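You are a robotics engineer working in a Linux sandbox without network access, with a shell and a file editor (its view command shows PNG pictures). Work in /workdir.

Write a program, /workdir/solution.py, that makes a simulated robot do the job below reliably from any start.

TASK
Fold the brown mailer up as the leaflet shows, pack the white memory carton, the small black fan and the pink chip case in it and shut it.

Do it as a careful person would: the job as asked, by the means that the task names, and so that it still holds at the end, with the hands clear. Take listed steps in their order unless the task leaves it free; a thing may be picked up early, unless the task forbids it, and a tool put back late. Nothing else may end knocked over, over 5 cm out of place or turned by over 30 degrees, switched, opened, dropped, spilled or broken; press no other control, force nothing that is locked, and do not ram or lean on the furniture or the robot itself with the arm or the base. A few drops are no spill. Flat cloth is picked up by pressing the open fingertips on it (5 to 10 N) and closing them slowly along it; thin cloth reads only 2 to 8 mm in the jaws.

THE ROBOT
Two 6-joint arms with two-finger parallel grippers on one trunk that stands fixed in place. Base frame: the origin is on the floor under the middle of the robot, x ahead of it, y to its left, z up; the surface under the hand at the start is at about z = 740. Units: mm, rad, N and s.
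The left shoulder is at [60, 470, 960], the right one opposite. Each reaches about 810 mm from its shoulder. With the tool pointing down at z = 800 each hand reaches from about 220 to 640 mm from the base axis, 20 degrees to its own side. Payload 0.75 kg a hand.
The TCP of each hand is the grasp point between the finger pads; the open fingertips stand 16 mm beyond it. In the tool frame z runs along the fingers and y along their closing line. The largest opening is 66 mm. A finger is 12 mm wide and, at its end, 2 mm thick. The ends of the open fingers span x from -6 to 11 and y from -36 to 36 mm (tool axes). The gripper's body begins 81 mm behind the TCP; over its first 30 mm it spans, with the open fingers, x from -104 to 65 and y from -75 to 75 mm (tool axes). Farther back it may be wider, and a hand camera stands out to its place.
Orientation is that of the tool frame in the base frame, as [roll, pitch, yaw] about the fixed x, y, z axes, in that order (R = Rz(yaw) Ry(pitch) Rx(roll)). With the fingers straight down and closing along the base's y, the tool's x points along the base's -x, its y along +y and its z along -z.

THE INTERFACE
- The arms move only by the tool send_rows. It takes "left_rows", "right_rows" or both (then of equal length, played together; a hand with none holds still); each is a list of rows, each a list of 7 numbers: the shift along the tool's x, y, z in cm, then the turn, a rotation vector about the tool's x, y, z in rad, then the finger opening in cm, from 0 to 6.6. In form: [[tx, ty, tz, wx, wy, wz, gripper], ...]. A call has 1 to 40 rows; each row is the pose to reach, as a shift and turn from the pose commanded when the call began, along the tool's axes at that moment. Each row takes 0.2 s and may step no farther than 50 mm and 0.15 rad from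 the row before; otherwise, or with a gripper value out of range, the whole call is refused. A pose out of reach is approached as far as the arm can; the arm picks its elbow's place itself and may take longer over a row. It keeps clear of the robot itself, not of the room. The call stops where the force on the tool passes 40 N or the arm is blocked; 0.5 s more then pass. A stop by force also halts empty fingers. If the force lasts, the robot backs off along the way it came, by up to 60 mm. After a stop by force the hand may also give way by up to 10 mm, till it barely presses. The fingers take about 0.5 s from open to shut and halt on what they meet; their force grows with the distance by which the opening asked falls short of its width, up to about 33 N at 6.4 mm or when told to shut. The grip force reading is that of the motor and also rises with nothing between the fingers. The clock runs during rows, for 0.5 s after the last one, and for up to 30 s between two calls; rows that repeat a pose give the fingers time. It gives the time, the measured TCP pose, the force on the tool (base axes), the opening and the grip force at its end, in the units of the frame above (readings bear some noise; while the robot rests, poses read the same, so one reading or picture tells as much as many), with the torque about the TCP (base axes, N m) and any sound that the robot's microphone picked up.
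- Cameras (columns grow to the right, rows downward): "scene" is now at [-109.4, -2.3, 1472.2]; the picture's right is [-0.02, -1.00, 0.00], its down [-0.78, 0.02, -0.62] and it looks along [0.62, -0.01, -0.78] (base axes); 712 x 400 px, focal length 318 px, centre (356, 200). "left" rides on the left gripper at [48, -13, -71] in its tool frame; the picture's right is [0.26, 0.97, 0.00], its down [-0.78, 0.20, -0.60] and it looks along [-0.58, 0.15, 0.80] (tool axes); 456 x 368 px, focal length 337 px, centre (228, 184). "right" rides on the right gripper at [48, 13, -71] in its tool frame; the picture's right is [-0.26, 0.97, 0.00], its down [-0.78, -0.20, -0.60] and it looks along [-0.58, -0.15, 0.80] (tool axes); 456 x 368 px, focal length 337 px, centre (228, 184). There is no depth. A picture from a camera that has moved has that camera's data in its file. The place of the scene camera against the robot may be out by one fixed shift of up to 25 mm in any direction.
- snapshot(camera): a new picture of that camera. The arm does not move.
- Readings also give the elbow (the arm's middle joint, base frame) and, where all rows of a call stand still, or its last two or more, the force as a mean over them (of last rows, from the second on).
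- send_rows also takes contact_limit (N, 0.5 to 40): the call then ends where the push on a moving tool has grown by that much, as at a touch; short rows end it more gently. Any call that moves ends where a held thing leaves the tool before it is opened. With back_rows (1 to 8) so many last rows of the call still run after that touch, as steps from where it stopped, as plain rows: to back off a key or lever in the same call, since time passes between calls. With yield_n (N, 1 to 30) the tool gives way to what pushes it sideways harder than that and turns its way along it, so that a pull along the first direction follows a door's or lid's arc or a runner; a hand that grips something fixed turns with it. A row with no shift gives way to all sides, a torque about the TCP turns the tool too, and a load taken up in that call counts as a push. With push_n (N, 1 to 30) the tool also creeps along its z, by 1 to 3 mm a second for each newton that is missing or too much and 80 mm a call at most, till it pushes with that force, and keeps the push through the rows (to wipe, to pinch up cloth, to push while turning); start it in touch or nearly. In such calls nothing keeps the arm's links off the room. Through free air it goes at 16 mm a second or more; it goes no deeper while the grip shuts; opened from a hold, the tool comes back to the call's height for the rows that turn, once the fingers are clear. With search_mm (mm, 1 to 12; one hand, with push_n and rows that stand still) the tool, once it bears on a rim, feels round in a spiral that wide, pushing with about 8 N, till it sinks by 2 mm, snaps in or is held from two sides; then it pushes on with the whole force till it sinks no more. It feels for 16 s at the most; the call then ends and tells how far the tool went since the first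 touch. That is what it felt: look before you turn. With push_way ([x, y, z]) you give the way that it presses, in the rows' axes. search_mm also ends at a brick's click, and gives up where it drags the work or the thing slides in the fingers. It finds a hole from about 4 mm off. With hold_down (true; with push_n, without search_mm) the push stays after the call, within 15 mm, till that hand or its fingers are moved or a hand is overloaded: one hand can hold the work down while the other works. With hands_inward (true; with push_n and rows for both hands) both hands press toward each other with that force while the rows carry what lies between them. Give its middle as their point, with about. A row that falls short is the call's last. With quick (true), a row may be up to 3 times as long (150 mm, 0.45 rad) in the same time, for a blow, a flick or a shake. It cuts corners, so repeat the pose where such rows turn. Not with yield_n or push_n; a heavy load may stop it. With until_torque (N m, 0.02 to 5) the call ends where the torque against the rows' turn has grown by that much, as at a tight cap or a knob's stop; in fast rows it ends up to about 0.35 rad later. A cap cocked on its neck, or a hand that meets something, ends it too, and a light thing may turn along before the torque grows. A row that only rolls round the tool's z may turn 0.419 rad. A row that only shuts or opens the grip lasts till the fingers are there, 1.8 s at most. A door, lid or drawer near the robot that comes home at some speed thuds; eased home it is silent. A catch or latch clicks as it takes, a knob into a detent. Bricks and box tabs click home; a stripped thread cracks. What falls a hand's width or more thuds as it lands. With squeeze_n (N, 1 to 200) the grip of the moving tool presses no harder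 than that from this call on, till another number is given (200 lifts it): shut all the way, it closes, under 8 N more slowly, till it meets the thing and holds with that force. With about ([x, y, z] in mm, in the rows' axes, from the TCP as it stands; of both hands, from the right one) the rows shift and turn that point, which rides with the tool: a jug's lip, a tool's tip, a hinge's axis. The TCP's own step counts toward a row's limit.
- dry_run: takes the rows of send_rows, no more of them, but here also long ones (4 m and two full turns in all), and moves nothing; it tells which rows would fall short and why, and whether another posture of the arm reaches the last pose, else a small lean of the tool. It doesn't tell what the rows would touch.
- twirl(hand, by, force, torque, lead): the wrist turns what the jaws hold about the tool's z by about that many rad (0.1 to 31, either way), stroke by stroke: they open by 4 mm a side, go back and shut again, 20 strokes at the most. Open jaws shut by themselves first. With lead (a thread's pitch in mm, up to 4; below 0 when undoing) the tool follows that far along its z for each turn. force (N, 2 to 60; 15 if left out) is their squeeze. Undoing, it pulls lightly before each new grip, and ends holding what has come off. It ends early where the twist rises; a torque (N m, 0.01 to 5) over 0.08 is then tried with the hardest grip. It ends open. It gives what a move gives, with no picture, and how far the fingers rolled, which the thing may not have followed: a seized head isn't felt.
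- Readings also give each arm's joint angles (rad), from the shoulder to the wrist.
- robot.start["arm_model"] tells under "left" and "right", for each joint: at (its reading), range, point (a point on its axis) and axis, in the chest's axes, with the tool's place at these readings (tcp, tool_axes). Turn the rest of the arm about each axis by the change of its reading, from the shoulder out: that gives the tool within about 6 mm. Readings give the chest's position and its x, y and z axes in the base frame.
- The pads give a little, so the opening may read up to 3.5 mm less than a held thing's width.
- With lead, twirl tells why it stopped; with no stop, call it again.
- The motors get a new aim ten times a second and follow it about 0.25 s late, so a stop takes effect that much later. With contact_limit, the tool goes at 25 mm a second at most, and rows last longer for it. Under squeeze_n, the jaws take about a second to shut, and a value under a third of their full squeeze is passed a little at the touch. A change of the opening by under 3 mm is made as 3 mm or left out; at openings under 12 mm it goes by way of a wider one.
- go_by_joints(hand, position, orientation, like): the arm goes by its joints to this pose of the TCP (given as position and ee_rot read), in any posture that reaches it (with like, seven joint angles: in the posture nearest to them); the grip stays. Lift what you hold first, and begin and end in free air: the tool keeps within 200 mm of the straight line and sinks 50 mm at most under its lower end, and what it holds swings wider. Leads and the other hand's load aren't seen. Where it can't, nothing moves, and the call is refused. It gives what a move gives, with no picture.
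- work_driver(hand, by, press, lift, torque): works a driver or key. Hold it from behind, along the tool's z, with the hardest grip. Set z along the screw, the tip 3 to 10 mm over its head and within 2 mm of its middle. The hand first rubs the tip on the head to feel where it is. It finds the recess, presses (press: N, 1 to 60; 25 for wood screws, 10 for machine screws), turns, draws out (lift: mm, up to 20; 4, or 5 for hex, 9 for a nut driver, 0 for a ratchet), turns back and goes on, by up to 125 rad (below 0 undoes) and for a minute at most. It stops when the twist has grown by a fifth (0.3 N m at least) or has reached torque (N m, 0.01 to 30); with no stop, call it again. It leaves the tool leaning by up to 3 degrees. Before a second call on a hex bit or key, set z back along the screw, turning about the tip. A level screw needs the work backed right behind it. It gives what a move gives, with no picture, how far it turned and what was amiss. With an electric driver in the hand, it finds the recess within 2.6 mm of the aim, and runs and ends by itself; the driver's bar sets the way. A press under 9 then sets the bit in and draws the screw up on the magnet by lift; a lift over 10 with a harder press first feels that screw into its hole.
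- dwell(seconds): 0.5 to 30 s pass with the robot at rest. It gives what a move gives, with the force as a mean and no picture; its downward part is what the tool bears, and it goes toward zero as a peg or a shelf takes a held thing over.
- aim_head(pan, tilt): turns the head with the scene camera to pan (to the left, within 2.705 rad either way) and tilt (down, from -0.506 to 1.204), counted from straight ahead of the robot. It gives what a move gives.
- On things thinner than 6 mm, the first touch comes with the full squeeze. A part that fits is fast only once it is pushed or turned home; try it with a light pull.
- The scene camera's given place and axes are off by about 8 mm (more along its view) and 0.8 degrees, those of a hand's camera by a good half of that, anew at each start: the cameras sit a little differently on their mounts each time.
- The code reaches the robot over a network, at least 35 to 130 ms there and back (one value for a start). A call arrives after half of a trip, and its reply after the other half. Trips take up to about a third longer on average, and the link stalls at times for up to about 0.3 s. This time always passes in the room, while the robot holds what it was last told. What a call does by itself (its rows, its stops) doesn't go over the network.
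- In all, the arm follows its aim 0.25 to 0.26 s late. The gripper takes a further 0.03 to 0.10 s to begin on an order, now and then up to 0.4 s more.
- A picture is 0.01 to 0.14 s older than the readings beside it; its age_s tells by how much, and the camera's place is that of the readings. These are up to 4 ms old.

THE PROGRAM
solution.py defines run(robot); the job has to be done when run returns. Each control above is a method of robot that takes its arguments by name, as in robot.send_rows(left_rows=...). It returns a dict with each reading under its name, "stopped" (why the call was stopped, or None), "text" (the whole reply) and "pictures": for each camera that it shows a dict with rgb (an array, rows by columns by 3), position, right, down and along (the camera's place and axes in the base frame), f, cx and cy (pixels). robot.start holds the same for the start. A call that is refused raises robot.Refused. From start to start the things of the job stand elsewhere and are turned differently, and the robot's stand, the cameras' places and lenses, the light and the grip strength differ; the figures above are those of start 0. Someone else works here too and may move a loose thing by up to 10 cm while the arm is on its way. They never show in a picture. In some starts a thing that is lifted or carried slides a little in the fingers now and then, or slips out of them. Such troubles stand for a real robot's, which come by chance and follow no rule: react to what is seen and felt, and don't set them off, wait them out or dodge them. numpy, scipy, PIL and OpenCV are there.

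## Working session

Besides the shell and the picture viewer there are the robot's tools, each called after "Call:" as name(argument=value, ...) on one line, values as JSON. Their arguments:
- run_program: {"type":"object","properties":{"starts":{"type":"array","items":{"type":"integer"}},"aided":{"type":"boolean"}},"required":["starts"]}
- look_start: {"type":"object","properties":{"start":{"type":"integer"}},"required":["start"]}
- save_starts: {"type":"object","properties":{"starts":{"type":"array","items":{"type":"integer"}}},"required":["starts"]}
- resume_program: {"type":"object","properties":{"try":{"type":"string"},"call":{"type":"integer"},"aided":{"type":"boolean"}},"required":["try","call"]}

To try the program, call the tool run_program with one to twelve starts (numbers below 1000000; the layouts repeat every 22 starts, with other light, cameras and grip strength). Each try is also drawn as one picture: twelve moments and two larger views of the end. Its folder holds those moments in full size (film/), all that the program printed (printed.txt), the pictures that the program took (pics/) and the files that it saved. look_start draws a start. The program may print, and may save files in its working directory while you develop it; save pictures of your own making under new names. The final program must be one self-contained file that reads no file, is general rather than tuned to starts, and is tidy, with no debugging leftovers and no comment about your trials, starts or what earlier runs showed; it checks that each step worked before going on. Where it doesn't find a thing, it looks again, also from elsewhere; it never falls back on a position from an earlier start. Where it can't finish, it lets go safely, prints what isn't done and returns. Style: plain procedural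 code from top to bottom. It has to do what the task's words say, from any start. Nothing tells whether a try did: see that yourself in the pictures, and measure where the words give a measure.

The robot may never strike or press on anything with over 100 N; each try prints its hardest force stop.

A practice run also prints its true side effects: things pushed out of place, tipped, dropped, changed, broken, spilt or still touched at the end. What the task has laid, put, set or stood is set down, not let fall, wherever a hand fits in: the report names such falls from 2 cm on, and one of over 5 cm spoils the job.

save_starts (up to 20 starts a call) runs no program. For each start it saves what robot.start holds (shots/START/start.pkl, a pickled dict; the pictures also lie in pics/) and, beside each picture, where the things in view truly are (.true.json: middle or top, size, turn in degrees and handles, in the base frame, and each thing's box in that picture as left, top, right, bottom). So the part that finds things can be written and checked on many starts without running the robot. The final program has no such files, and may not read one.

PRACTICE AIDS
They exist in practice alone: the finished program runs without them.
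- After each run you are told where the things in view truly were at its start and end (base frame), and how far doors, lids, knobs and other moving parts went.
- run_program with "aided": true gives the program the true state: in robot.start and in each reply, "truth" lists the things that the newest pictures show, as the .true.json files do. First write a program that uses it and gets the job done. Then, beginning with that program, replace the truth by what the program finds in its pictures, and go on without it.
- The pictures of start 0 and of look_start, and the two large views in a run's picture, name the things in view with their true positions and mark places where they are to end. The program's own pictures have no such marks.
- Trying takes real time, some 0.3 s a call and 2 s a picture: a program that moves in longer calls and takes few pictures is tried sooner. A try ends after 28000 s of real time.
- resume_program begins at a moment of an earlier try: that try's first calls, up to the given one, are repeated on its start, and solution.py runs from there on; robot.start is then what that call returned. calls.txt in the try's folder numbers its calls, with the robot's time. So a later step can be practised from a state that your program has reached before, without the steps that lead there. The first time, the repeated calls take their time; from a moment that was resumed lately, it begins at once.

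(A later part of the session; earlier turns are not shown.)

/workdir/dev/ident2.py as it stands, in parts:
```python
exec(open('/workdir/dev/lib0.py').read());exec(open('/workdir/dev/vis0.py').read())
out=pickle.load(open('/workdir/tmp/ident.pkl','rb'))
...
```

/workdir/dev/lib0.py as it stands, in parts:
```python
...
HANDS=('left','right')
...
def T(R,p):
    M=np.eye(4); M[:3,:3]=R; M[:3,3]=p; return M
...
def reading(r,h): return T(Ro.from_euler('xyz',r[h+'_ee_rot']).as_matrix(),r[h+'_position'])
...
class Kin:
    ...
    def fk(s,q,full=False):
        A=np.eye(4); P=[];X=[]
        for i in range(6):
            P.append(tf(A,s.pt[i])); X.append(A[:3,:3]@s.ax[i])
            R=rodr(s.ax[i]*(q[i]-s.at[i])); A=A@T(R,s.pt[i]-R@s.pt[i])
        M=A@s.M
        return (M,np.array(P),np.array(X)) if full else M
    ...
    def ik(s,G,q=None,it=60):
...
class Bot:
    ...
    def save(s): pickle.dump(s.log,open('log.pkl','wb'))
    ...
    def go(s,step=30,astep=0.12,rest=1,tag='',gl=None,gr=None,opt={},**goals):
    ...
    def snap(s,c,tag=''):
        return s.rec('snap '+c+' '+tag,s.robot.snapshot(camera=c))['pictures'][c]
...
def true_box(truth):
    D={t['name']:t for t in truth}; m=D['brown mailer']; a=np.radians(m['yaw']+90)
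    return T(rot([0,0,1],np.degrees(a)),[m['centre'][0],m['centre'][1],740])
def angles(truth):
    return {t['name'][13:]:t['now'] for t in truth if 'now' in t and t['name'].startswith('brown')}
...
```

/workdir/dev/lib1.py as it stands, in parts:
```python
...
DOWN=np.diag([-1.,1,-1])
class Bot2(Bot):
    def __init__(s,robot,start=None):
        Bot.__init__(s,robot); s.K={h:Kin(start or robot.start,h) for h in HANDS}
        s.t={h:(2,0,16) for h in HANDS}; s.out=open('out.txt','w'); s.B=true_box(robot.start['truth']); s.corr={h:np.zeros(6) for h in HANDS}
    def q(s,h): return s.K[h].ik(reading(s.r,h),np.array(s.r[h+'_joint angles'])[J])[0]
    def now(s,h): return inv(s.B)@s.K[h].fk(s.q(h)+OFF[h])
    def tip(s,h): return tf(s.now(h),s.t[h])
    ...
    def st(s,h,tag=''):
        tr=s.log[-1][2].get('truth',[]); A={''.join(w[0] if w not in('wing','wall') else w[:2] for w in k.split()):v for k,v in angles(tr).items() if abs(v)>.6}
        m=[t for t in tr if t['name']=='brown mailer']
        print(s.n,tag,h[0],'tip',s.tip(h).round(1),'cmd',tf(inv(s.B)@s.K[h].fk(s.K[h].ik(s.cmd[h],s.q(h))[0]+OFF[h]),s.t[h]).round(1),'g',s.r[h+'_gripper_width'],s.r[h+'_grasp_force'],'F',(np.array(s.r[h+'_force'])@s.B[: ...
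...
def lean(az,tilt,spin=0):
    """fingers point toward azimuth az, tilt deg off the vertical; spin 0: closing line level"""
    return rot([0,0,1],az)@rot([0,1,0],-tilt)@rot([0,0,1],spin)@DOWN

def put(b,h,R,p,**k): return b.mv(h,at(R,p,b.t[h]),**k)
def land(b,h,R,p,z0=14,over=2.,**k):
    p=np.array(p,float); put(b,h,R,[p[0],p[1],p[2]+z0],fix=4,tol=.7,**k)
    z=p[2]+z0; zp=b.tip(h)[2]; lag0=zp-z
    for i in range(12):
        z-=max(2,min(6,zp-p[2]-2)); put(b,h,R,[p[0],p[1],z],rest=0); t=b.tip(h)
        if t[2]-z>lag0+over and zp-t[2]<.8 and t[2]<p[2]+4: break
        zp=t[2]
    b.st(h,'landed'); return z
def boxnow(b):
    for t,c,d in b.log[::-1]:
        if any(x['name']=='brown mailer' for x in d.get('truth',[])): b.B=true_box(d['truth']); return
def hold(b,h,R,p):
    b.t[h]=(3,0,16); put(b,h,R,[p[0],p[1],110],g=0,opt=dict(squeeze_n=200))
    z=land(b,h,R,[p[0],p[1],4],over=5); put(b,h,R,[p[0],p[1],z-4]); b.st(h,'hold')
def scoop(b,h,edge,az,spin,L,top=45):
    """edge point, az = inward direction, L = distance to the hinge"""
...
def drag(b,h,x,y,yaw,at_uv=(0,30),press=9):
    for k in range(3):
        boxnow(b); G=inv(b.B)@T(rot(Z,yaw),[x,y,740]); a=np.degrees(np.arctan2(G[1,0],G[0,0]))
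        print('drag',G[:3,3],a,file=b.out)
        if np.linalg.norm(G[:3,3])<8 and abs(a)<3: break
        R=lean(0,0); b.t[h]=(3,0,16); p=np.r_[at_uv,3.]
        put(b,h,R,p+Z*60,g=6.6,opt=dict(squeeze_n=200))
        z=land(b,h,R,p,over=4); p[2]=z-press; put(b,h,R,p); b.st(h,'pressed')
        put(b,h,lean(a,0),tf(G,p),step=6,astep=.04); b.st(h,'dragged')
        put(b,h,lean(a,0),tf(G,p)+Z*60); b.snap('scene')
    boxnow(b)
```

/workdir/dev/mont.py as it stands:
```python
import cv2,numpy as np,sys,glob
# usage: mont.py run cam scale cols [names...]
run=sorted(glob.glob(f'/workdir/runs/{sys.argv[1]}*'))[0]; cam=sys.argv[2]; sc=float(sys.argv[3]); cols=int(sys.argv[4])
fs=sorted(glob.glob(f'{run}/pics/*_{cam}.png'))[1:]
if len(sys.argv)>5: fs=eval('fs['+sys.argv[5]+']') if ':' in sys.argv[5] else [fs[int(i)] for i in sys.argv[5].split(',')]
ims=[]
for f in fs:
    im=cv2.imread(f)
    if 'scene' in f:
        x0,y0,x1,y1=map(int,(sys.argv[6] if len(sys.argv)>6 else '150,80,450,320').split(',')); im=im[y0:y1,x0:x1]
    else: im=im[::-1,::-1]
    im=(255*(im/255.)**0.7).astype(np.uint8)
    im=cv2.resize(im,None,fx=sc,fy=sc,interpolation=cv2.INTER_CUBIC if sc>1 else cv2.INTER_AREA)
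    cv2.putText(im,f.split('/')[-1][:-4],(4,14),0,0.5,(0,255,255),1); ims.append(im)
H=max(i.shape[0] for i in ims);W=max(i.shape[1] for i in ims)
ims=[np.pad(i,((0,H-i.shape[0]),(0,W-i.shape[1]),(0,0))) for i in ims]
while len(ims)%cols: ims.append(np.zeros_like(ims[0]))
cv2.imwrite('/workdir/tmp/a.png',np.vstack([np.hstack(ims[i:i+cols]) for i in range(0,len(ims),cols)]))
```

Call:
run_program(starts=[6], aided=true)

```text
start 6: the program ran to its end; ended at 82 s after 80 calls; force stops 0; side effects: mailer is still touched; picture: runs/014_start6/film.png
truly, at the start (base frame, mm): brown mailer middle [341.0, 49.0, 741.0], turned -77.0 degrees; white memory carton middle [401.0, -261.0, 756.0], turned -85.0 degrees; brown mailer inside top [345.0, 50.0, 743.0], turned -77.0 degrees; small black fan middle [316.0, -269.0, 756.0], turned -81.0 degrees; pink chip case middle [482.0, -254.0, 756.0], turned -90.0 degrees; brown mailer front wall middle [253.0, 29.0, 741.0], turned to 0.0 degrees (shut 90.0, open 0.0); brown mailer left front ear middle [227.0, 148.0, 741.0], turned to -0.0 degrees (shut 90.0, open 0.0); brown mailer left outer wall middle [312.0, 176.0, 741.0], turned to -0.0 degrees (shut 90.0, open 0.0); brown mailer right front ear middle [280.0, -89.0, 741.0], turned to -0.0 degrees (shut 90.0, open 0.0); order board middle [401.0, -261.0, 744.0], turned -85.0 degrees; brown mailer back wall middle [429.0, 69.0, 741.0], turned to -0.0 degrees (shut 90.0, open 0.0); brown mailer right outer wall middle [369.0, -78.0, 741.0], turned to -0.0 degrees (shut 90.0, open 0.0); brown mailer left wall top middle [305.0, 210.0, 741.0], turned to 0.0 degrees (shut 90.0, open 0.0); brown mailer left back ear middle [401.0, 187.0, 741.0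], turned to 0.0 degrees (shut 90.0, open 0.0); brown mailer right wall top middle [377.0, -112.0, 741.0], turned to 0.0 degrees (shut 90.0, open 0.0); brown mailer left inner wall middle [297.0, 243.0, 741.0], turned to 0.0 degrees (shut 90.0, open 0.0)
truly, at the end (base frame, mm): brown mailer middle [414.0, 65.0, 741.0], turned -93.0 degrees; white memory carton middle [401.0, -261.0, 756.0], turned -85.0 degrees; brown mailer inside top [418.0, 65.0, 743.0], turned -93.0 degrees; small black fan middle [316.0, -269.0, 756.0], turned -81.0 degrees; pink chip case middle [482.0, -254.0, 756.0], turned -90.0 degrees; brown mailer front wall middle [324.0, 70.0, 742.0], turned to 0.0 degrees (shut 90.0, open 0.0); brown mailer right outer wall middle [407.0, -65.0, 742.0], turned to 0.1 degrees (shut 90.0, open 0.0); brown mailer right back ear middle [497.0, -60.0, 742.0], turned to 0.1 degrees (shut 90.0, open 0.0); brown mailer left front ear middle [331.0, 191.0, 742.0], turned to 0.2 degrees (shut 90.0, open 0.0); brown mailer right wall top middle [406.0, -99.0, 742.0], turned to -0.1 degrees (shut 90.0, open 0.0); brown mailer back wall middle [505.0, 61.0, 742.0], turned to 0.0 degrees (shut 90.0, open 0.0); brown mailer right front ear middle [319.0, -51.0, 742.0], turned to 0.5 degrees (shut 90.0, open 0.0); brown mailer right inner wall middle [404.0, -134.0, 742.0], turned to -0.0 degrees (shut 90.0, open 0.0); brown mailer left outer wall middle [421.0, 195.0, 742.0], turned to 0.3 degrees (shut 90.0, open 0.0); brown mailer right lid wing middle [588.0, -54.0, 742.0], turned to 0.4 degrees (shut 90.0, open 0.0); brown mailer lid middle [593.0, 56.0, 742.0], turned to -0.0 degrees (shut 90.0, open 0.0)
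truly, parts that move: brown mailer front wall turns from 90 (shut) to 0 (open) degrees: 0 at the start, 0 to 0.3 on the way, 0 at the end; brown mailer left front ear turns from 90 (shut) to 0 (open) degrees: -0 at the start, -0 to 0.2 on the way, 0.2 at the end; brown mailer left outer wall turns from 90 (shut) to 0 (open) degrees: -0 at the start, -0 to 0.3 on the way, 0.3 at the end; brown mailer right front ear turns from 90 (shut) to 0 (open) degrees: -0 at the start, -0 to 0.5 on the way, 0.5 at the end; brown mailer back wall turns from 90 (shut) to 0 (open) degrees: -0 at the start, -0 to -0 on the way, 0 at the end; brown mailer right outer wall turns from 90 (shut) to 0 (open) degrees: -0 at the start, -0 to 0.2 on the way, 0.1 at the end; brown mailer left wall top turns from 90 (shut) to 0 (open) degrees: 0 at the start, 0 to 0 on the way, 0 at the end; brown mailer left back ear turns from 90 (shut) to 0 (open) degrees: 0 at the start, 0 to 0.1 on the way, 0.1 at the end
```

```bash
cd /workdir; cut -c1-230 runs/014_start6/out.txt; python3 dev/mont.py 014 scene 2 2
```

```text
drag [62.21  7.19  0.  ] -13.000000000000002
12 landed l tip [-0.1 31.6  2.8] cmd [-1.5 35.1 -7.9] g 65.5 0.1 F [-1.  7.  9.] {} (array([-0.,  0.,  1.]), -77.0, 0)
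13 pressed l tip [ 0.3 29.9  2.6] cmd [ -1.5  35.3 -16.9] g 65.9 0.3 F [-4.  9. 21.] {} (array([-0., -1.,  1.]), -77.0, 0)
14 dragged l tip [56.3 26.7  3.3] cmd [ 66.8  41.4 -17.3] g 65.9 0.0 F [-12.   7.  19.] {} (array([48., -5.,  1.]), -84.0, 0)
drag [11.41 12.88  0.  ] -6.000000000000002
27 landed l tip [ 0.7 30.2  2.8] cmd [-0.  34.2 -7.1] g 65.9 0.0 F [-1.  1.  9.] {} (array([ 0., -0.,  1.]), -84.0, 0)
28 pressed l tip [ 1.3 30.   2.8] cmd [ -0.1  34.3 -16.1] g 65.9 0.1 F [-5.  7. 21.] {} (array([ 0., -0.,  1.]), -84.0, 0)
29 dragged l tip [ 4.7 29.4  3.7] cmd [ 14.3  47.  -16. ] g 65.5 0.1 F [-10.  -1.  20.] {} (array([ 5., -1.,  1.]), -85.0, 0)
drag [4.62 8.7  0.  ] -4.0
42 landed l tip [-0.4 28.   3.1] cmd [-0.1 30.3 -5.6] g 65.9 0.1 F [-4.  5.  6.] {} (array([ 1., -0.,  1.]), -86.0, 0)
43 pressed l tip [ 0.2 27.6  3.1] cmd [ -0.2  30.3 -14.6] g 65.9 0.4 F [-9. 11. 20.] {} (array([ 1., -1.,  1.]), -86.0, 0)
44 dragged l tip [ 0.3 26.6  3.4] cmd [  6.5  38.9 -14.6] g 65.9 0.0 F [-8. -0. 22.] {} (array([ 2., -1.,  1.]), -86.0, 0)
55 landed r tip [ 18.6 -60.6   6.6] cmd [ 15.6 -58.1   2.8] g 0.0 24.2 F [-4. -4.  4.] {} (array([0., 1., 1.]), -86.0, 0)
56 hold r tip [ 19.2 -59.5   6.6] cmd [ 15.6 -58.2  -1.2] g 0.0 24.1 F [-8. -9. 10.] {} (array([1., 2., 1.]), -86.0, 0)
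67 landed l tip [-127.1   58.3   -0.1] cmd [-127.5   58.4   -7.5] g 65.9 0.1 F [-3.  8.  6.] {} (array([2., 4., 1.]), -86.0, 0)
69 closed l tip [-128.6   57.     0.3] cmd [-127.5   58.3   -3.5] g 0.0 23.8 F [-2.  2.  2.] {} (array([15.,  4.,  1.]), -93.0, 0)
70 5 l tip [-125.9   58.5    0.4] cmd [-124.8   58.3   -1.2] g 0.0 24.4 F [-2.  6.  1.] {} (array([15.,  4.,  1.]), -93.0, 0)
71 13 l tip [-126.5   61.5    1.5] cmd [-123.3   58.2    6.8] g 0.0 24.4 F [-2.  4. -3.] {} (array([15.,  4.,  1.]), -93.0, 0)
72 21 l tip [-125.4   63.3    3.3] cmd [-120.9   58.1   14.8] g 0.0 24.4 F [-0.  1. -4.] {} (array([15.,  4.,  1.]), -93.0, 0)
73 29 l tip [-121.1   63.3   10.8] cmd [-117.4   57.9   22.8] g 0.0 23.9 F [-0. -0. -6.] {} (array([15.,  4.,  1.]), -93.0, 0)
74 37 l tip [-117.    63.7   18.7] cmd [-112.8   57.8   30.8] g 0.0 24.1 F [ 0. -0. -5.] {} (array([15.,  4.,  1.]), -93.0, 0)
75 45 l tip [-110.8   62.8   26. ] cmd [-106.6   57.7   38.8] g 0.0 24.0 F [-1. -1. -6.] {} (array([15.,  4.,  1.]), -93.0, 0)
77 open l tip [-122.9   67.3   14.3] cmd [-123.2   65.8   19.9] g 65.9 0.0 F [ 3. -6. -3.] {} (array([15.,  4.,  1.]), -93.0, 0)
80 low l tip [-135.1   54.7   10.1] cmd [-137.9   59.4    2.7] g 65.9 0.1 F [ 1. -1.  3.] {} (array([15.,  4.,  1.]), -93.0, 0)
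```

View /workdir/tmp/a.png

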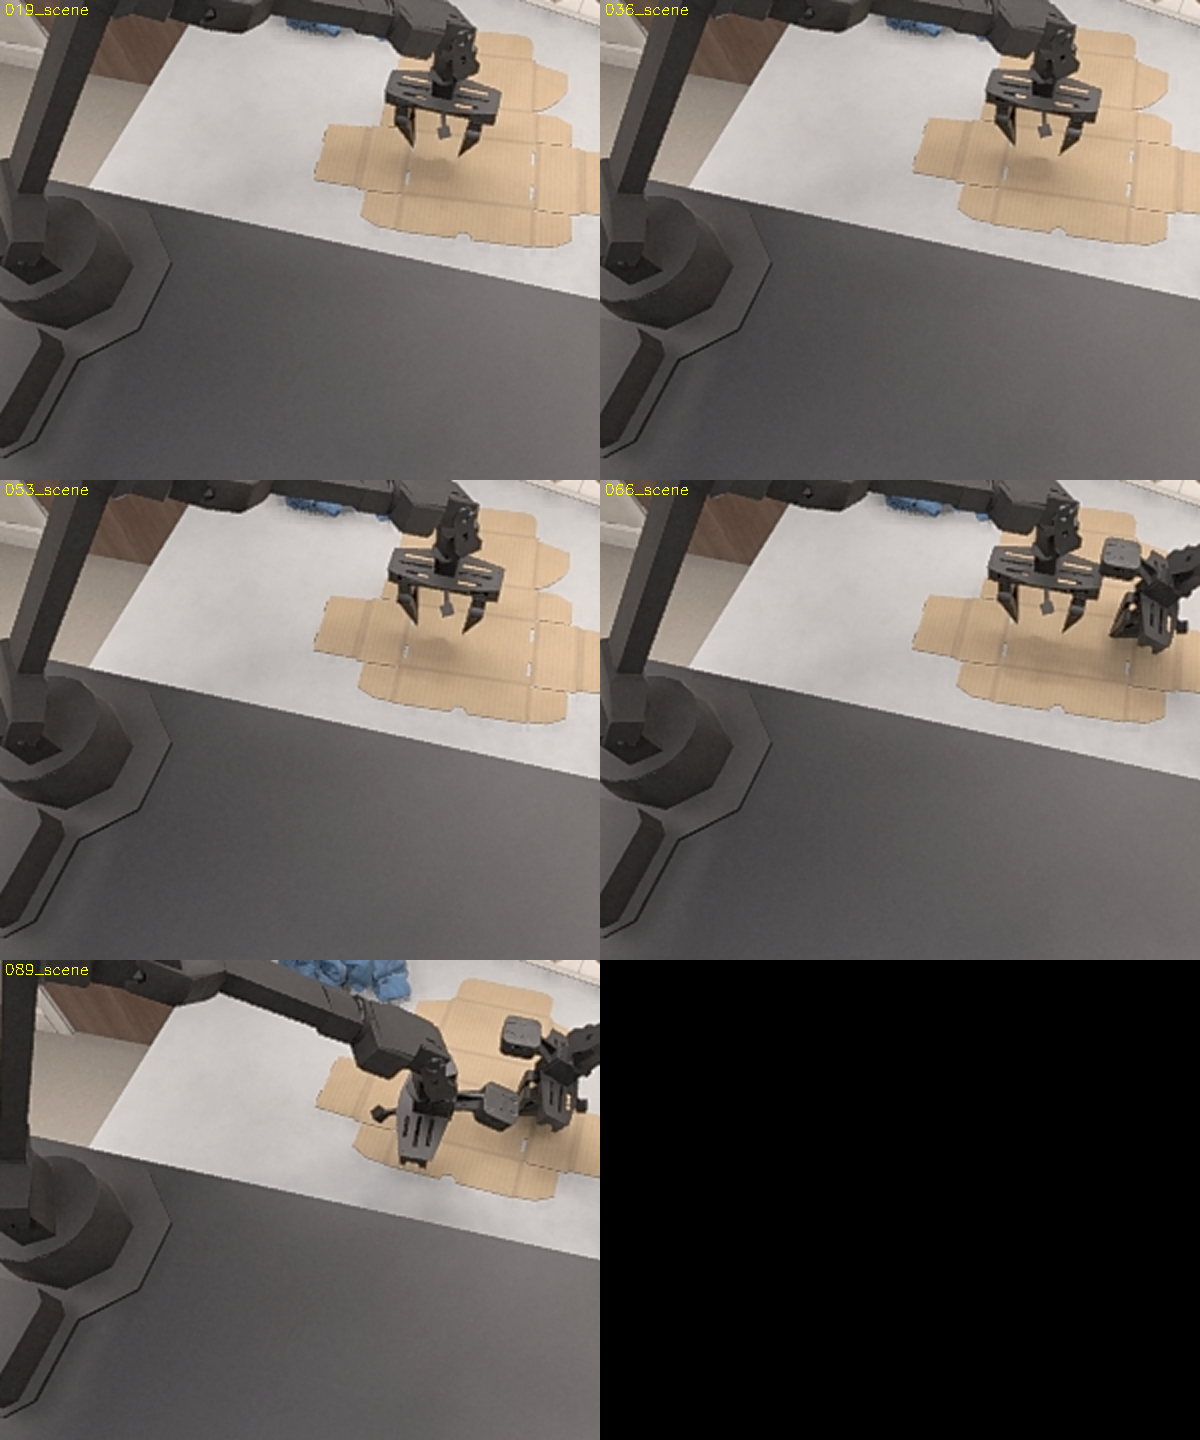

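```bash
cd /workdir; python3 - <<'E'
s=open('dev/lib1.py').read()
s=s.replace("""def hold(b,h,R,p):
    b.t[h]=(3,0,16); put(b,h,R,[p[0],p[1],110],g=0,opt=dict(squeeze_n=200))
    z=land(b,h,R,[p[0],p[1],4],over=5); put(b,h,R,[p[0],p[1],z-4]); b.st(h,'hold')""","""def hold(b,h,R,p,g=6.6,press=10):
    b.t[h]=(3,0,16); put(b,h,R,[p[0],p[1],110],g=g,opt=dict(squeeze_n=200))
    z=land(b,h,R,[p[0],p[1],4],over=5); put(b,h,R,[p[0],p[1],z-press]); b.st(h,'hold')""")
s=s.replace("b.B=true_box(robot.start['truth']);","b.B=true_box(robot.start['truth']) if any(t['name']=='brown mailer' for t in robot.start['truth']) else None;")
s=s.replace("if np.linalg.norm(G[:3,3])<8 and abs(a)<3","if np.linalg.norm(G[:3,3])<20 and abs(a)<7")
open('dev/lib1.py','w').write(s)
E
cat > dev/e6.py <<'E'
def run(robot):
    b=Bot2(robot)
    b.go(right=T(DOWN,[300,-300,1000]),left=T(DOWN,[380,150,950]))
    drag(b,'left',400,70,0)
    put(b,'left',lean(0,0),[-60,90,140])
    hold(b,'right',lean(90,30),[10,-70])
    boxnow(b)
    R=scoop(b,'left',[-122,45],0,-90,63); b.snap('scene')
    p=b.tip('left'); put(b,'left',R,p+[-10,0,0],g=6.6,opt=dict(squeeze_n=200)); b.st('left','open')
    put(b,'left',R,[-135,55,70]); put(b,'left',R,[-135,55,10],fix=2); b.st('left','low')
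    b.save()
E
cat dev/lib0.py dev/lib1.py dev/e6.py > solution.py
```

```text
(no output)
```

Call:
run_program(starts=[6], aided=true)

```text
start 6: the program ran to its end; ended at 62 s after 50 calls; force stops 0; side effects: mailer is still touched; picture: runs/015_start6/film.png
truly, at the start (base frame, mm): brown mailer middle [341.0, 49.0, 741.0], turned -77.0 degrees; white memory carton middle [401.0, -261.0, 756.0], turned -85.0 degrees; brown mailer inside top [345.0, 50.0, 743.0], turned -77.0 degrees; small black fan middle [316.0, -269.0, 756.0], turned -81.0 degrees; pink chip case middle [482.0, -254.0, 756.0], turned -90.0 degrees; brown mailer front wall middle [253.0, 29.0, 741.0], turned to 0.0 degrees (shut 90.0, open 0.0); brown mailer left front ear middle [227.0, 148.0, 741.0], turned to -0.0 degrees (shut 90.0, open 0.0); brown mailer left outer wall middle [312.0, 176.0, 741.0], turned to -0.0 degrees (shut 90.0, open 0.0); brown mailer right front ear middle [280.0, -89.0, 741.0], turned to -0.0 degrees (shut 90.0, open 0.0); order board middle [401.0, -261.0, 744.0], turned -85.0 degrees; brown mailer back wall middle [429.0, 69.0, 741.0], turned to -0.0 degrees (shut 90.0, open 0.0); brown mailer right outer wall middle [369.0, -78.0, 741.0], turned to -0.0 degrees (shut 90.0, open 0.0); brown mailer left wall top middle [305.0, 210.0, 741.0], turned to 0.0 degrees (shut 90.0, open 0.0); brown mailer left back ear middle [401.0, 187.0, 741.0], turned to 0.0 degrees (shut 90.0, open 0.0); brown mailer right wall top middle [377.0, -112.0, 741.0], turned to 0.0 degrees (shut 90.0, open 0.0); brown mailer left inner wall middle [297.0, 243.0, 741.0], turned to 0.0 degrees (shut 90.0, open 0.0)
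truly, at the end (base frame, mm): brown mailer middle [405.0, 61.0, 741.0], turned -89.0 degrees; white memory carton middle [401.0, -261.0, 756.0], turned -85.0 degrees; brown mailer inside top [409.0, 61.0, 743.0], turned -89.0 degrees; small black fan middle [316.0, -269.0, 756.0], turned -81.0 degrees; pink chip case middle [482.0, -254.0, 756.0], turned -90.0 degrees; brown mailer right outer wall middle [408.0, -69.0, 742.0], turned to 0.1 degrees (shut 90.0, open 0.0); brown mailer front wall middle [315.0, 59.0, 742.0], turned to 1.1 degrees (shut 90.0, open 0.0); brown mailer left front ear middle [314.0, 180.0, 742.0], turned to 0.0 degrees (shut 90.0, open 0.0); brown mailer right wall top middle [409.0, -104.0, 742.0], turned to -0.1 degrees (shut 90.0, open 0.0); brown mailer right back ear middle [497.0, -58.0, 742.0], turned to 0.4 degrees (shut 90.0, open 0.0); brown mailer right front ear middle [319.0, -62.0, 742.0], turned to 0.0 degrees (shut 90.0, open 0.0); brown mailer back wall middle [496.0, 63.0, 742.0], turned to 0.0 degrees (shut 90.0, open 0.0); brown mailer right inner wall middle [409.0, -138.0, 742.0], turned to -0.0 degrees (shut 90.0, open 0.0); brown mailer left outer wall middle [403.0, 191.0, 742.0], turned to 0.1 degrees (shut 90.0, open 0.0); brown mailer left wall top middle [402.0, 226.0, 742.0], turned to 0.0 degrees (shut 90.0, open 0.0); brown mailer right lid wing middle [588.0, -46.0, 742.0], turned to 0.3 degrees (shut 90.0, open 0.0)
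truly, parts that move: brown mailer front wall turns from 90 (shut) to 0 (open) degrees: 0 at the start, 0 to 1.2 on the way, 1.1 at the end; brown mailer left front ear turns from 90 (shut) to 0 (open) degrees: -0 at the start, -0 to -0 on the way, 0 at the end; brown mailer left outer wall turns from 90 (shut) to 0 (open) degrees: -0 at the start, -0 to 0.2 on the way, 0.1 at the end; brown mailer right front ear turns from 90 (shut) to 0 (open) degrees: -0 at the start, -0 to -0 on the way, 0 at the end; brown mailer back wall turns from 90 (shut) to 0 (open) degrees: -0 at the start, -0 to -0 on the way, 0 at the end; brown mailer right outer wall turns from 90 (shut) to 0 (open) degrees: -0 at the start, -0 to 0.1 on the way, 0.1 at the end; brown mailer left wall top turns from 90 (shut) to 0 (open) degrees: 0 at the start, 0 to 0 on the way, 0 at the end; brown mailer left back ear turns from 90 (shut) to 0 (open) degrees: 0 at the start, 0 to 0 on the way, 0 at the end
```

```bash
cd /workdir; cut -c1-230 runs/015_start6/out.txt; tail -5 runs/015_start6/calls.txt | cut -c1-200
```

```text
drag [62.21  7.19  0.  ] -13.000000000000002
12 landed l tip [-1.  30.   2.6] cmd [-1.5 32.6 -7. ] g 65.5 0.1 F [-2.  6.  8.] {} (array([-0.,  0.,  1.]), -77.0, 0)
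13 pressed l tip [-0.7 29.2  2.5] cmd [ -1.5  32.7 -16. ] g 65.9 0.5 F [-4.  9. 21.] {} (array([-0., -1.,  1.]), -77.0, 0)
14 dragged l tip [56.5 24.8  3.5] cmd [ 67.   38.9 -16.3] g 65.9 0.0 F [-12.   7.  18.] {} (array([50., -6.,  1.]), -84.0, 0)
drag [ 9.42 13.09  0.  ] -6.000000000000002
25 landed r tip [  9.4 -69.7   6.6] cmd [  5.1 -69.5  -3.5] g 65.9 0.0 F [-9. -9. 12.] {} (array([0., 1., 1.]), -84.0, 0)
26 hold r tip [ 11.9 -67.1   6.2] cmd [  5.1 -69.6 -13.4] g 65.9 0.1 F [ -9. -10.  19.] {} (array([2., 4., 1.]), -85.0, 0)
37 landed l tip [-125.1   46.3   -0.3] cmd [-125.9   47.3   -8.6] g 65.9 0.0 F [-4.  8. 10.] {} (array([1., 1., 1.]), -85.0, 0)
39 closed l tip [-130.6   46.8   -1.3] cmd [-125.8   47.3   -4.6] g 33.7 1.9 F [-5.  6.  3.] {} (array([6., 0., 1.]), -86.0, 0)
40 5 l tip [-129.9   47.9   -0.6] cmd [-123.1   47.2    1.3] g 31.4 2.2 F [-6.  3. -1.] {'fwa': 0.7} (array([7., 0., 1.]), -86.0, 0)
41 13 l tip [-130.2   51.3    0.3] cmd [-121.6   47.2    9.3] g 24.8 3.9 F [-4.  1. -5.] {'fwa': 1.2} (array([9., 0., 1.]), -87.0, 0)
42 21 l tip [-122.5   52.5    6.6] cmd [-119.3   47.1   17.2] g 0.0 4.8 F [ 1. -3. -4.] {'fwa': 1.1} (array([11.,  0.,  1.]), -89.0, 0)
43 29 l tip [-119.7   52.1   13.7] cmd [-115.8   47.    25.2] g 0.0 5.5 F [-1.  1. -6.] {'fwa': 1.1} (array([11.,  0.,  1.]), -89.0, 0)
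44 37 l tip [-115.    52.3   20.8] cmd [-111.1   47.    33.2] g 0.0 5.2 F [-1. -0. -6.] {'fwa': 1.1} (array([11.,  0.,  1.]), -89.0, 0)
45 45 l tip [-109.2   51.9   28.4] cmd [-104.9   46.9   41.2] g 0.0 4.8 F [ 0. -0. -6.] {'fwa': 1.1} (array([11.,  0.,  1.]), -89.0, 0)
47 open l tip [-121.3   57.2   16.1] cmd [-119.9   54.    24.7] g 65.5 0.1 F [ 4. -7. -4.] {'fwa': 1.1} (array([11.,  0.,  1.]), -89.0, 0)
50 low l tip [-134.6   55.5    9.5] cmd [-137.5   59.1    1.6] g 65.5 0.1 F [-0.  1.  4.] {'fwa': 1.1} (array([11.,  0.,  1.]), -89.0, 0)
46 57.5 s snapshot
47 58.5 s send_rows
48 59.7 s send_rows
49 60.8 s send_rows
50 61.6 s send_rows
```

```bash
cd /workdir; cat > dev/mk.py <<'E'
# mk.py eN [run call]: build solution.py, with the state at that call embedded
import sys,pickle,glob,base64,numpy as np
src=''.join(open(f'/workdir/dev/{f}.py').read() for f in ('lib0','lib1',sys.argv[1]))
S=None
if len(sys.argv)>2:
    d=glob.glob(f'/workdir/runs/{sys.argv[2]}_*')[0]; n=int(sys.argv[3]); st=pickle.load(open(f"/workdir/shots/{d.split('start')[1].split('_')[0]}/start.pkl",'rb'))
    L=pickle.load(open(d+'/states.pkl','rb')); S=dict(L[n]); S['arm_model']=st['arm_model']; S['n']=n
open('/workdir/solution.py','w').write('import pickle,base64\nSTATE=pickle.loads(base64.b64decode(%r))\n'%base64.b64encode(pickle.dumps(S))+src)
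E
python3 - <<'E'
import pickle,numpy as np
exec(open('/workdir/dev/lib0.py').read())
L=pickle.load(open('/workdir/runs/015_start6/log.pkl','rb'))
S={}
for i,(t,c,d) in enumerate(L):
    if any(x['name']=='brown mailer' for x in d.get('truth',[])): B=true_box(d['truth'])
    S[i+1]=dict(cmd=c,g=dict(left=6.6,right=6.6),B=B,corr={h:np.zeros(6) for h in HANDS},t={h:(3,0,16) for h in HANDS})
pickle.dump(S,open('/workdir/runs/015_start6/states.pkl','wb'))
s=open('/workdir/dev/lib1.py').read()
s=s.replace("Bot.__init__(s,robot); s.K={h:Kin(start or robot.start,h) for h in HANDS}","Bot.__init__(s,robot); s.K={h:Kin(STATE or robot.start,h) for h in HANDS}; s.S={}")
s=s.replace("    def q(s,h):","""        if STATE:
            for k in ('cmd','g','B','corr','t','n'): setattr(s,k,STATE[k])
    def rec(s,tag,r):
        import copy
        Bot.rec(s,tag,r)
        if r.get('stopped') or 'short' in r['text']:
            print('RESYNC',s.n,r['text'][:300],file=s.out)
            for h in HANDS:
                if h in str(r.get('stopped'))+r['text'].split('t:')[0]: s.cmd[h]=reading(r,h); s.corr[h]*=0
        s.S[s.n]=copy.deepcopy({k:getattr(s,k) for k in ('cmd','g','B','corr','t')}); return r
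    def save(s): Bot.save(s); pickle.dump(s.S,open('states.pkl','wb'))
    def q(s,h):""",1)
open('/workdir/dev/lib1.py','w').write(s)
E
cat > dev/e7.py <<'E'
def run(robot):
    b=Bot2(robot); h='left'
    R=lean(0,5,-90); sg=-np.sign(R[2,1]); b.t[h]=(3,sg*33,16); n=np.array([1.,0,0])
    for sq,un,sp in ((1.5,2,15),(1.5,0,15),(3,0,15)):
        boxnow(b); e=np.array([-124.,30,0])
        put(b,h,R,e+Z*30,g=6.6,opt=dict(squeeze_n=200))
        z=land(b,h,R,e,over=1); put(b,h,R,e+Z*(z+un))
        b.go(gl=0,opt=dict(squeeze_n=sq),rest=3); b.st(h,'closed')
        put(b,h,R,e+Z*30+n*5,step=sp); b.st(h,'up')
        put(b,h,R,e+Z*45+n*14,step=sp); b.st(h,'up')
        b.snap('scene')
        put(b,h,R,e+Z*45-n*20,g=6.6,opt=dict(squeeze_n=200)); b.st(h,'away')
        if angles(b.r['truth']).get('front wall',0)>4: break
    b.save()
E
python3 dev/mk.py e7 015 26; sed -n 25,28p runs/015_start6/calls.txt
```

```text
25 29.1 s send_rows
26 30.0 s send_rows
27 33.6 s send_rows
28 35.2 s send_rows
```

Call:
resume_program(try="015_start6", call=26, aided=true)

```text
start 6: the program ran to its end; ended at 89 s after 47 calls; force stops 0; side effects: mailer is still touched; picture: runs/016_start6/film.png
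truly, at the start (base frame, mm): brown mailer middle [341.0, 49.0, 741.0], turned -77.0 degrees; white memory carton middle [401.0, -261.0, 756.0], turned -85.0 degrees; brown mailer inside top [345.0, 50.0, 743.0], turned -77.0 degrees; small black fan middle [316.0, -269.0, 756.0], turned -81.0 degrees; pink chip case middle [482.0, -254.0, 756.0], turned -90.0 degrees; brown mailer front wall middle [253.0, 29.0, 741.0], turned to 0.0 degrees (shut 90.0, open 0.0); brown mailer left front ear middle [227.0, 148.0, 741.0], turned to -0.0 degrees (shut 90.0, open 0.0); brown mailer left outer wall middle [312.0, 176.0, 741.0], turned to -0.0 degrees (shut 90.0, open 0.0); brown mailer right front ear middle [280.0, -89.0, 741.0], turned to -0.0 degrees (shut 90.0, open 0.0); order board middle [401.0, -261.0, 744.0], turned -85.0 degrees; brown mailer back wall middle [429.0, 69.0, 741.0], turned to -0.0 degrees (shut 90.0, open 0.0); brown mailer right outer wall middle [369.0, -78.0, 741.0], turned to -0.0 degrees (shut 90.0, open 0.0); brown mailer left wall top middle [305.0, 210.0, 741.0], turned to 0.0 degrees (shut 90.0, open 0.0); brown mailer left back ear middle [401.0, 187.0, 741.0], turned to 0.0 degrees (shut 90.0, open 0.0); brown mailer right wall top middle [377.0, -112.0, 741.0], turned to 0.0 degrees (shut 90.0, open 0.0); brown mailer left inner wall middle [297.0, 243.0, 741.0], turned to 0.0 degrees (shut 90.0, open 0.0)
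truly, at the end (base frame, mm): brown mailer middle [399.0, 63.0, 741.0], turned -86.0 degrees; white memory carton middle [401.0, -261.0, 756.0], turned -85.0 degrees; brown mailer inside top [403.0, 64.0, 743.0], turned -86.0 degrees; small black fan middle [316.0, -269.0, 756.0], turned -81.0 degrees; pink chip case middle [482.0, -254.0, 756.0], turned -90.0 degrees; brown mailer right outer wall middle [408.0, -66.0, 742.0], turned to 0.1 degrees (shut 90.0, open 0.0); brown mailer front wall middle [309.0, 57.0, 742.0], turned to 1.0 degrees (shut 90.0, open 0.0); brown mailer right wall top middle [410.0, -101.0, 742.0], turned to -0.1 degrees (shut 90.0, open 0.0); brown mailer right back ear middle [496.0, -51.0, 742.0], turned to 0.4 degrees (shut 90.0, open 0.0); brown mailer left front ear middle [301.0, 178.0, 742.0], turned to 0.0 degrees (shut 90.0, open 0.0); brown mailer right front ear middle [318.0, -64.0, 742.0], turned to 0.0 degrees (shut 90.0, open 0.0); brown mailer back wall middle [489.0, 70.0, 741.0], turned to 0.0 degrees (shut 90.0, open 0.0); brown mailer right inner wall middle [413.0, -135.0, 742.0], turned to -0.0 degrees (shut 90.0, open 0.0); brown mailer left outer wall middle [390.0, 193.0, 742.0], turned to 0.0 degrees (shut 90.0, open 0.0); brown mailer right lid wing middle [586.0, -34.0, 742.0], turned to 0.3 degrees (shut 90.0, open 0.0); brown mailer left wall top middle [387.0, 228.0, 742.0], turned to 0.0 degrees (shut 90.0, open 0.0)
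truly, parts that move: brown mailer front wall turns from 90 (shut) to 0 (open) degrees: 0 at the start, 0 to 1.2 on the way, 1 at the end; brown mailer left front ear turns from 90 (shut) to 0 (open) degrees: -0 at the start, -0 to -0 on the way, 0 at the end; brown mailer left outer wall turns from 90 (shut) to 0 (open) degrees: -0 at the start, -0 to 0.2 on the way, 0 at the end; brown mailer right front ear turns from 90 (shut) to 0 (open) degrees: -0 at the start, -0 to -0 on the way, 0 at the end; brown mailer back wall turns from 90 (shut) to 0 (open) degrees: -0 at the start, -0 to -0 on the way, 0 at the end; brown mailer right outer wall turns from 90 (shut) to 0 (open) degrees: -0 at the start, -0 to 0.1 on the way, 0.1 at the end; brown mailer left wall top turns from 90 (shut) to 0 (open) degrees: 0 at the start, 0 to 0 on the way, 0 at the end; brown mailer left back ear turns from 90 (shut) to 0 (open) degrees: 0 at the start, 0 to 0 on the way, 0 at the end
```

```bash
cd /workdir; ls runs | tail -1; cut -c1-230 runs/016*/out.txt
```

```text
016_start6
33 landed l tip [-123.9   29.4   -0.1] cmd [-125.1   31.1   -9.1] g 65.9 0.0 F [-3.  5.  7.] {} (array([1., 1., 1.]), -85.0, 0)
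35 closed l tip [-127.1   28.8   -0.9] cmd [-125.1   31.1   -7.1] g 51.1 1.4 F [-4.  2.  8.] {} (array([2., 1., 1.]), -85.0, 0)
36 up l tip [-124.1   36.1   10.6] cmd [-119.9   30.7   22.8] g 40.0 0.0 F [ 2. -4. -4.] {'fwa': 1.1} (array([3., 2., 1.]), -85.0, 0)
37 up l tip [-114.2   35.9   24.9] cmd [-110.8   30.5   37.8] g 23.7 0.1 F [ 1. -2. -5.] {'fwa': 1.1} (array([3., 2., 1.]), -85.0, 0)
39 away l tip [-145.1   34.4   28.2] cmd [-144.7   30.5   38. ] g 65.9 0.1 F [ 4. -9. -4.] {'fwa': 1.1} (array([3., 2., 1.]), -85.0, 0)
50 landed l tip [-122.9   29.5   -0.5] cmd [-124.5   31.8   -9.4] g 65.9 0.0 F [-2.  3.  8.] {'fwa': 1.1} (array([0., 0., 1.]), -85.0, 0)
52 closed l tip [-125.6   29.    -0.7] cmd [-124.5   31.8   -9.4] g 57.7 0.9 F [-3.  3. 13.] {'fwa': 1.1} (array([0., 0., 1.]), -85.0, 0)
53 up l tip [-122.6   37.2   12.7] cmd [-119.3   31.5   24.6] g 41.4 0.2 F [ 2. -4. -5.] {'fwa': 1.2} (array([0., 0., 1.]), -85.0, 0)
54 up l tip [-113.8   37.1   26.5] cmd [-110.3   31.3   39.6] g 20.4 0.0 F [-0. -1. -6.] {'fwa': 1.2} (array([0., 0., 1.]), -85.0, 0)
56 away l tip [-144.4   34.5   30. ] cmd [-144.2   31.3   39.8] g 65.9 0.0 F [ 4. -9. -4.] {'fwa': 1.2} (array([0., 1., 1.]), -85.0, 0)
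67 landed l tip [-123.6   28.8   -0.3] cmd [-125.2   32.3   -9.5] g 65.9 0.1 F [1. 1. 8.] {'fwa': 1.2} (array([ 0., -0.,  1.]), -85.0, 0)
69 closed l tip [-128.8   28.6   -1. ] cmd [-125.2   32.3   -9.5] g 49.2 2.3 F [-5.  4. 12.] {'fwa': 1.1} (array([ 0., -0.,  1.]), -85.0, 0)
70 up l tip [-124.6   37.4   13.4] cmd [-120.1   32.    25.1] g 36.3 0.1 F [ 1. -3. -5.] {'fwa': 1.0} (array([ 2., -0.,  1.]), -86.0, 0)
71 up l tip [-115.8   37.5   27.6] cmd [-111.    31.8   40. ] g 20.0 0.1 F [ 1. -2. -6.] {'fwa': 1.0} (array([ 2., -0.,  1.]), -86.0, 0)
73 away l tip [-145.6   35.8   30.7] cmd [-144.9   31.9   40.2] g 65.9 0.1 F [ 3. -8. -4.] {'fwa': 1.0} (array([ 2., -0.,  1.]), -86.0, 0)
```

```bash
cd /workdir; cat > dev/e8.py <<'E'
def run(robot):
    b=Bot2(robot); D=[]
    P={'left':[T(DOWN,[300,250,850]),T(lean(0,5,-90),[350,80,830]),T(lean(-70,35),[400,-20,830])],'right':[T(DOWN,[300,-300,850]),T(DOWN,[450,-350,850]),T(DOWN,[250,-450,900])]}
    for k in range(3):
        b.go(left=P['left'][k],right=P['right'][k])
        q0={h:b.K[h].ik(b.cmd[h],b.q(h))[0] for h in HANDS}
        sg=np.array([1,-1,1,1,1,1])
        for a in list(np.arange(0,4.1,.5))+list(np.arange(3.5,-2.1,-.5))+[-2,-2,-2,-2]+[1,1,1,-2,-2,-2]+list(np.arange(-1.5,3.1,.5)):
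            qc={h:q0[h]+np.radians(a)*sg for h in HANDS}
            b.go(rest=0,**{h:b.K[h].fk(qc[h]) for h in HANDS})
            D.append((k,a,b.r['t'],{h:(qc[h],b.q(h),np.array(b.r[h+'_joint angles'])[J],b.r[h+'_force']) for h in HANDS}))
    pickle.dump(D,open('D.pkl','wb'))
E
python3 dev/mk.py e8
```

```text
(no output)
```

Call:
run_program(starts=[6], aided=true)

```text
start 6: the program ran to its end; ended at 105 s after 126 calls; force stops 0; side effects: none; picture: runs/017_start6/film.png
truly, at the start (base frame, mm): brown mailer middle [341.0, 49.0, 741.0], turned -77.0 degrees; white memory carton middle [401.0, -261.0, 756.0], turned -85.0 degrees; brown mailer inside top [345.0, 50.0, 743.0], turned -77.0 degrees; small black fan middle [316.0, -269.0, 756.0], turned -81.0 degrees; pink chip case middle [482.0, -254.0, 756.0], turned -90.0 degrees; brown mailer front wall middle [253.0, 29.0, 741.0], turned to 0.0 degrees (shut 90.0, open 0.0); brown mailer left front ear middle [227.0, 148.0, 741.0], turned to -0.0 degrees (shut 90.0, open 0.0); brown mailer left outer wall middle [312.0, 176.0, 741.0], turned to -0.0 degrees (shut 90.0, open 0.0); brown mailer right front ear middle [280.0, -89.0, 741.0], turned to -0.0 degrees (shut 90.0, open 0.0); order board middle [401.0, -261.0, 744.0], turned -85.0 degrees; brown mailer back wall middle [429.0, 69.0, 741.0], turned to -0.0 degrees (shut 90.0, open 0.0); brown mailer right outer wall middle [369.0, -78.0, 741.0], turned to -0.0 degrees (shut 90.0, open 0.0); brown mailer left wall top middle [305.0, 210.0, 741.0], turned to 0.0 degrees (shut 90.0, open 0.0); brown mailer left back ear middle [401.0, 187.0, 741.0], turned to 0.0 degrees (shut 90.0, open 0.0); brown mailer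 right wall top middle [377.0, -112.0, 741.0], turned to 0.0 degrees (shut 90.0, open 0.0); brown mailer left inner wall middle [297.0, 243.0, 741.0], turned to 0.0 degrees (shut 90.0, open 0.0)
truly, at the end (base frame, mm): brown mailer middle [341.0, 49.0, 741.0], turned -77.0 degrees; white memory carton middle [401.0, -261.0, 756.0], turned -85.0 degrees; brown mailer inside top [345.0, 50.0, 743.0], turned -77.0 degrees; small black fan middle [316.0, -269.0, 756.0], turned -81.0 degrees; pink chip case middle [482.0, -254.0, 756.0], turned -90.0 degrees; brown mailer right outer wall middle [369.0, -78.0, 741.0], turned to -0.0 degrees (shut 90.0, open 0.0); brown mailer right wall top middle [377.0, -112.0, 741.0], turned to 0.0 degrees (shut 90.0, open 0.0); brown mailer right back ear middle [454.0, -50.0, 741.0], turned to 0.0 degrees (shut 90.0, open 0.0); brown mailer right front ear middle [280.0, -89.0, 741.0], turned to -0.0 degrees (shut 90.0, open 0.0); brown mailer back wall middle [429.0, 69.0, 741.0], turned to -0.0 degrees (shut 90.0, open 0.0); brown mailer front wall middle [253.0, 29.0, 741.0], turned to 0.0 degrees (shut 90.0, open 0.0); brown mailer right inner wall middle [384.0, -146.0, 741.0], turned to 0.0 degrees (shut 90.0, open 0.0); brown mailer right lid wing middle [541.0, -19.0, 741.0], turned to 0.0 degrees (shut 90.0, open 0.0); brown mailer lid middle [516.0, 88.0, 741.0], turned to -0.0 degrees (shut 90.0, open 0.0); brown mailer left outer wall middle [312.0, 176.0, 741.0], turned to -0.0 degrees (shut 90.0, open 0.0); brown mailer left back ear middle [401.0, 187.0, 741.0], turned to 0.0 degrees (shut 90.0, open 0.0)
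truly, parts that move: brown mailer front wall turns from 90 (shut) to 0 (open) degrees: 0 at the start, 0 to 0 on the way, 0 at the end; brown mailer left front ear turns from 90 (shut) to 0 (open) degrees: -0 at the start, -0 to -0 on the way, -0 at the end; brown mailer left outer wall turns from 90 (shut) to 0 (open) degrees: -0 at the start, -0 to -0 on the way, -0 at the end; brown mailer right front ear turns from 90 (shut) to 0 (open) degrees: -0 at the start, -0 to -0 on the way, -0 at the end; brown mailer back wall turns from 90 (shut) to 0 (open) degrees: -0 at the start, -0 to -0 on the way, -0 at the end; brown mailer right outer wall turns from 90 (shut) to 0 (open) degrees: -0 at the start, -0 to -0 on the way, -0 at the end; brown mailer left wall top turns from 90 (shut) to 0 (open) degrees: 0 at the start, 0 to 0 on the way, 0 at the end; brown mailer left back ear turns from 90 (shut) to 0 (open) degrees: 0 at the start, 0 to 0 on the way, 0 at the end
```

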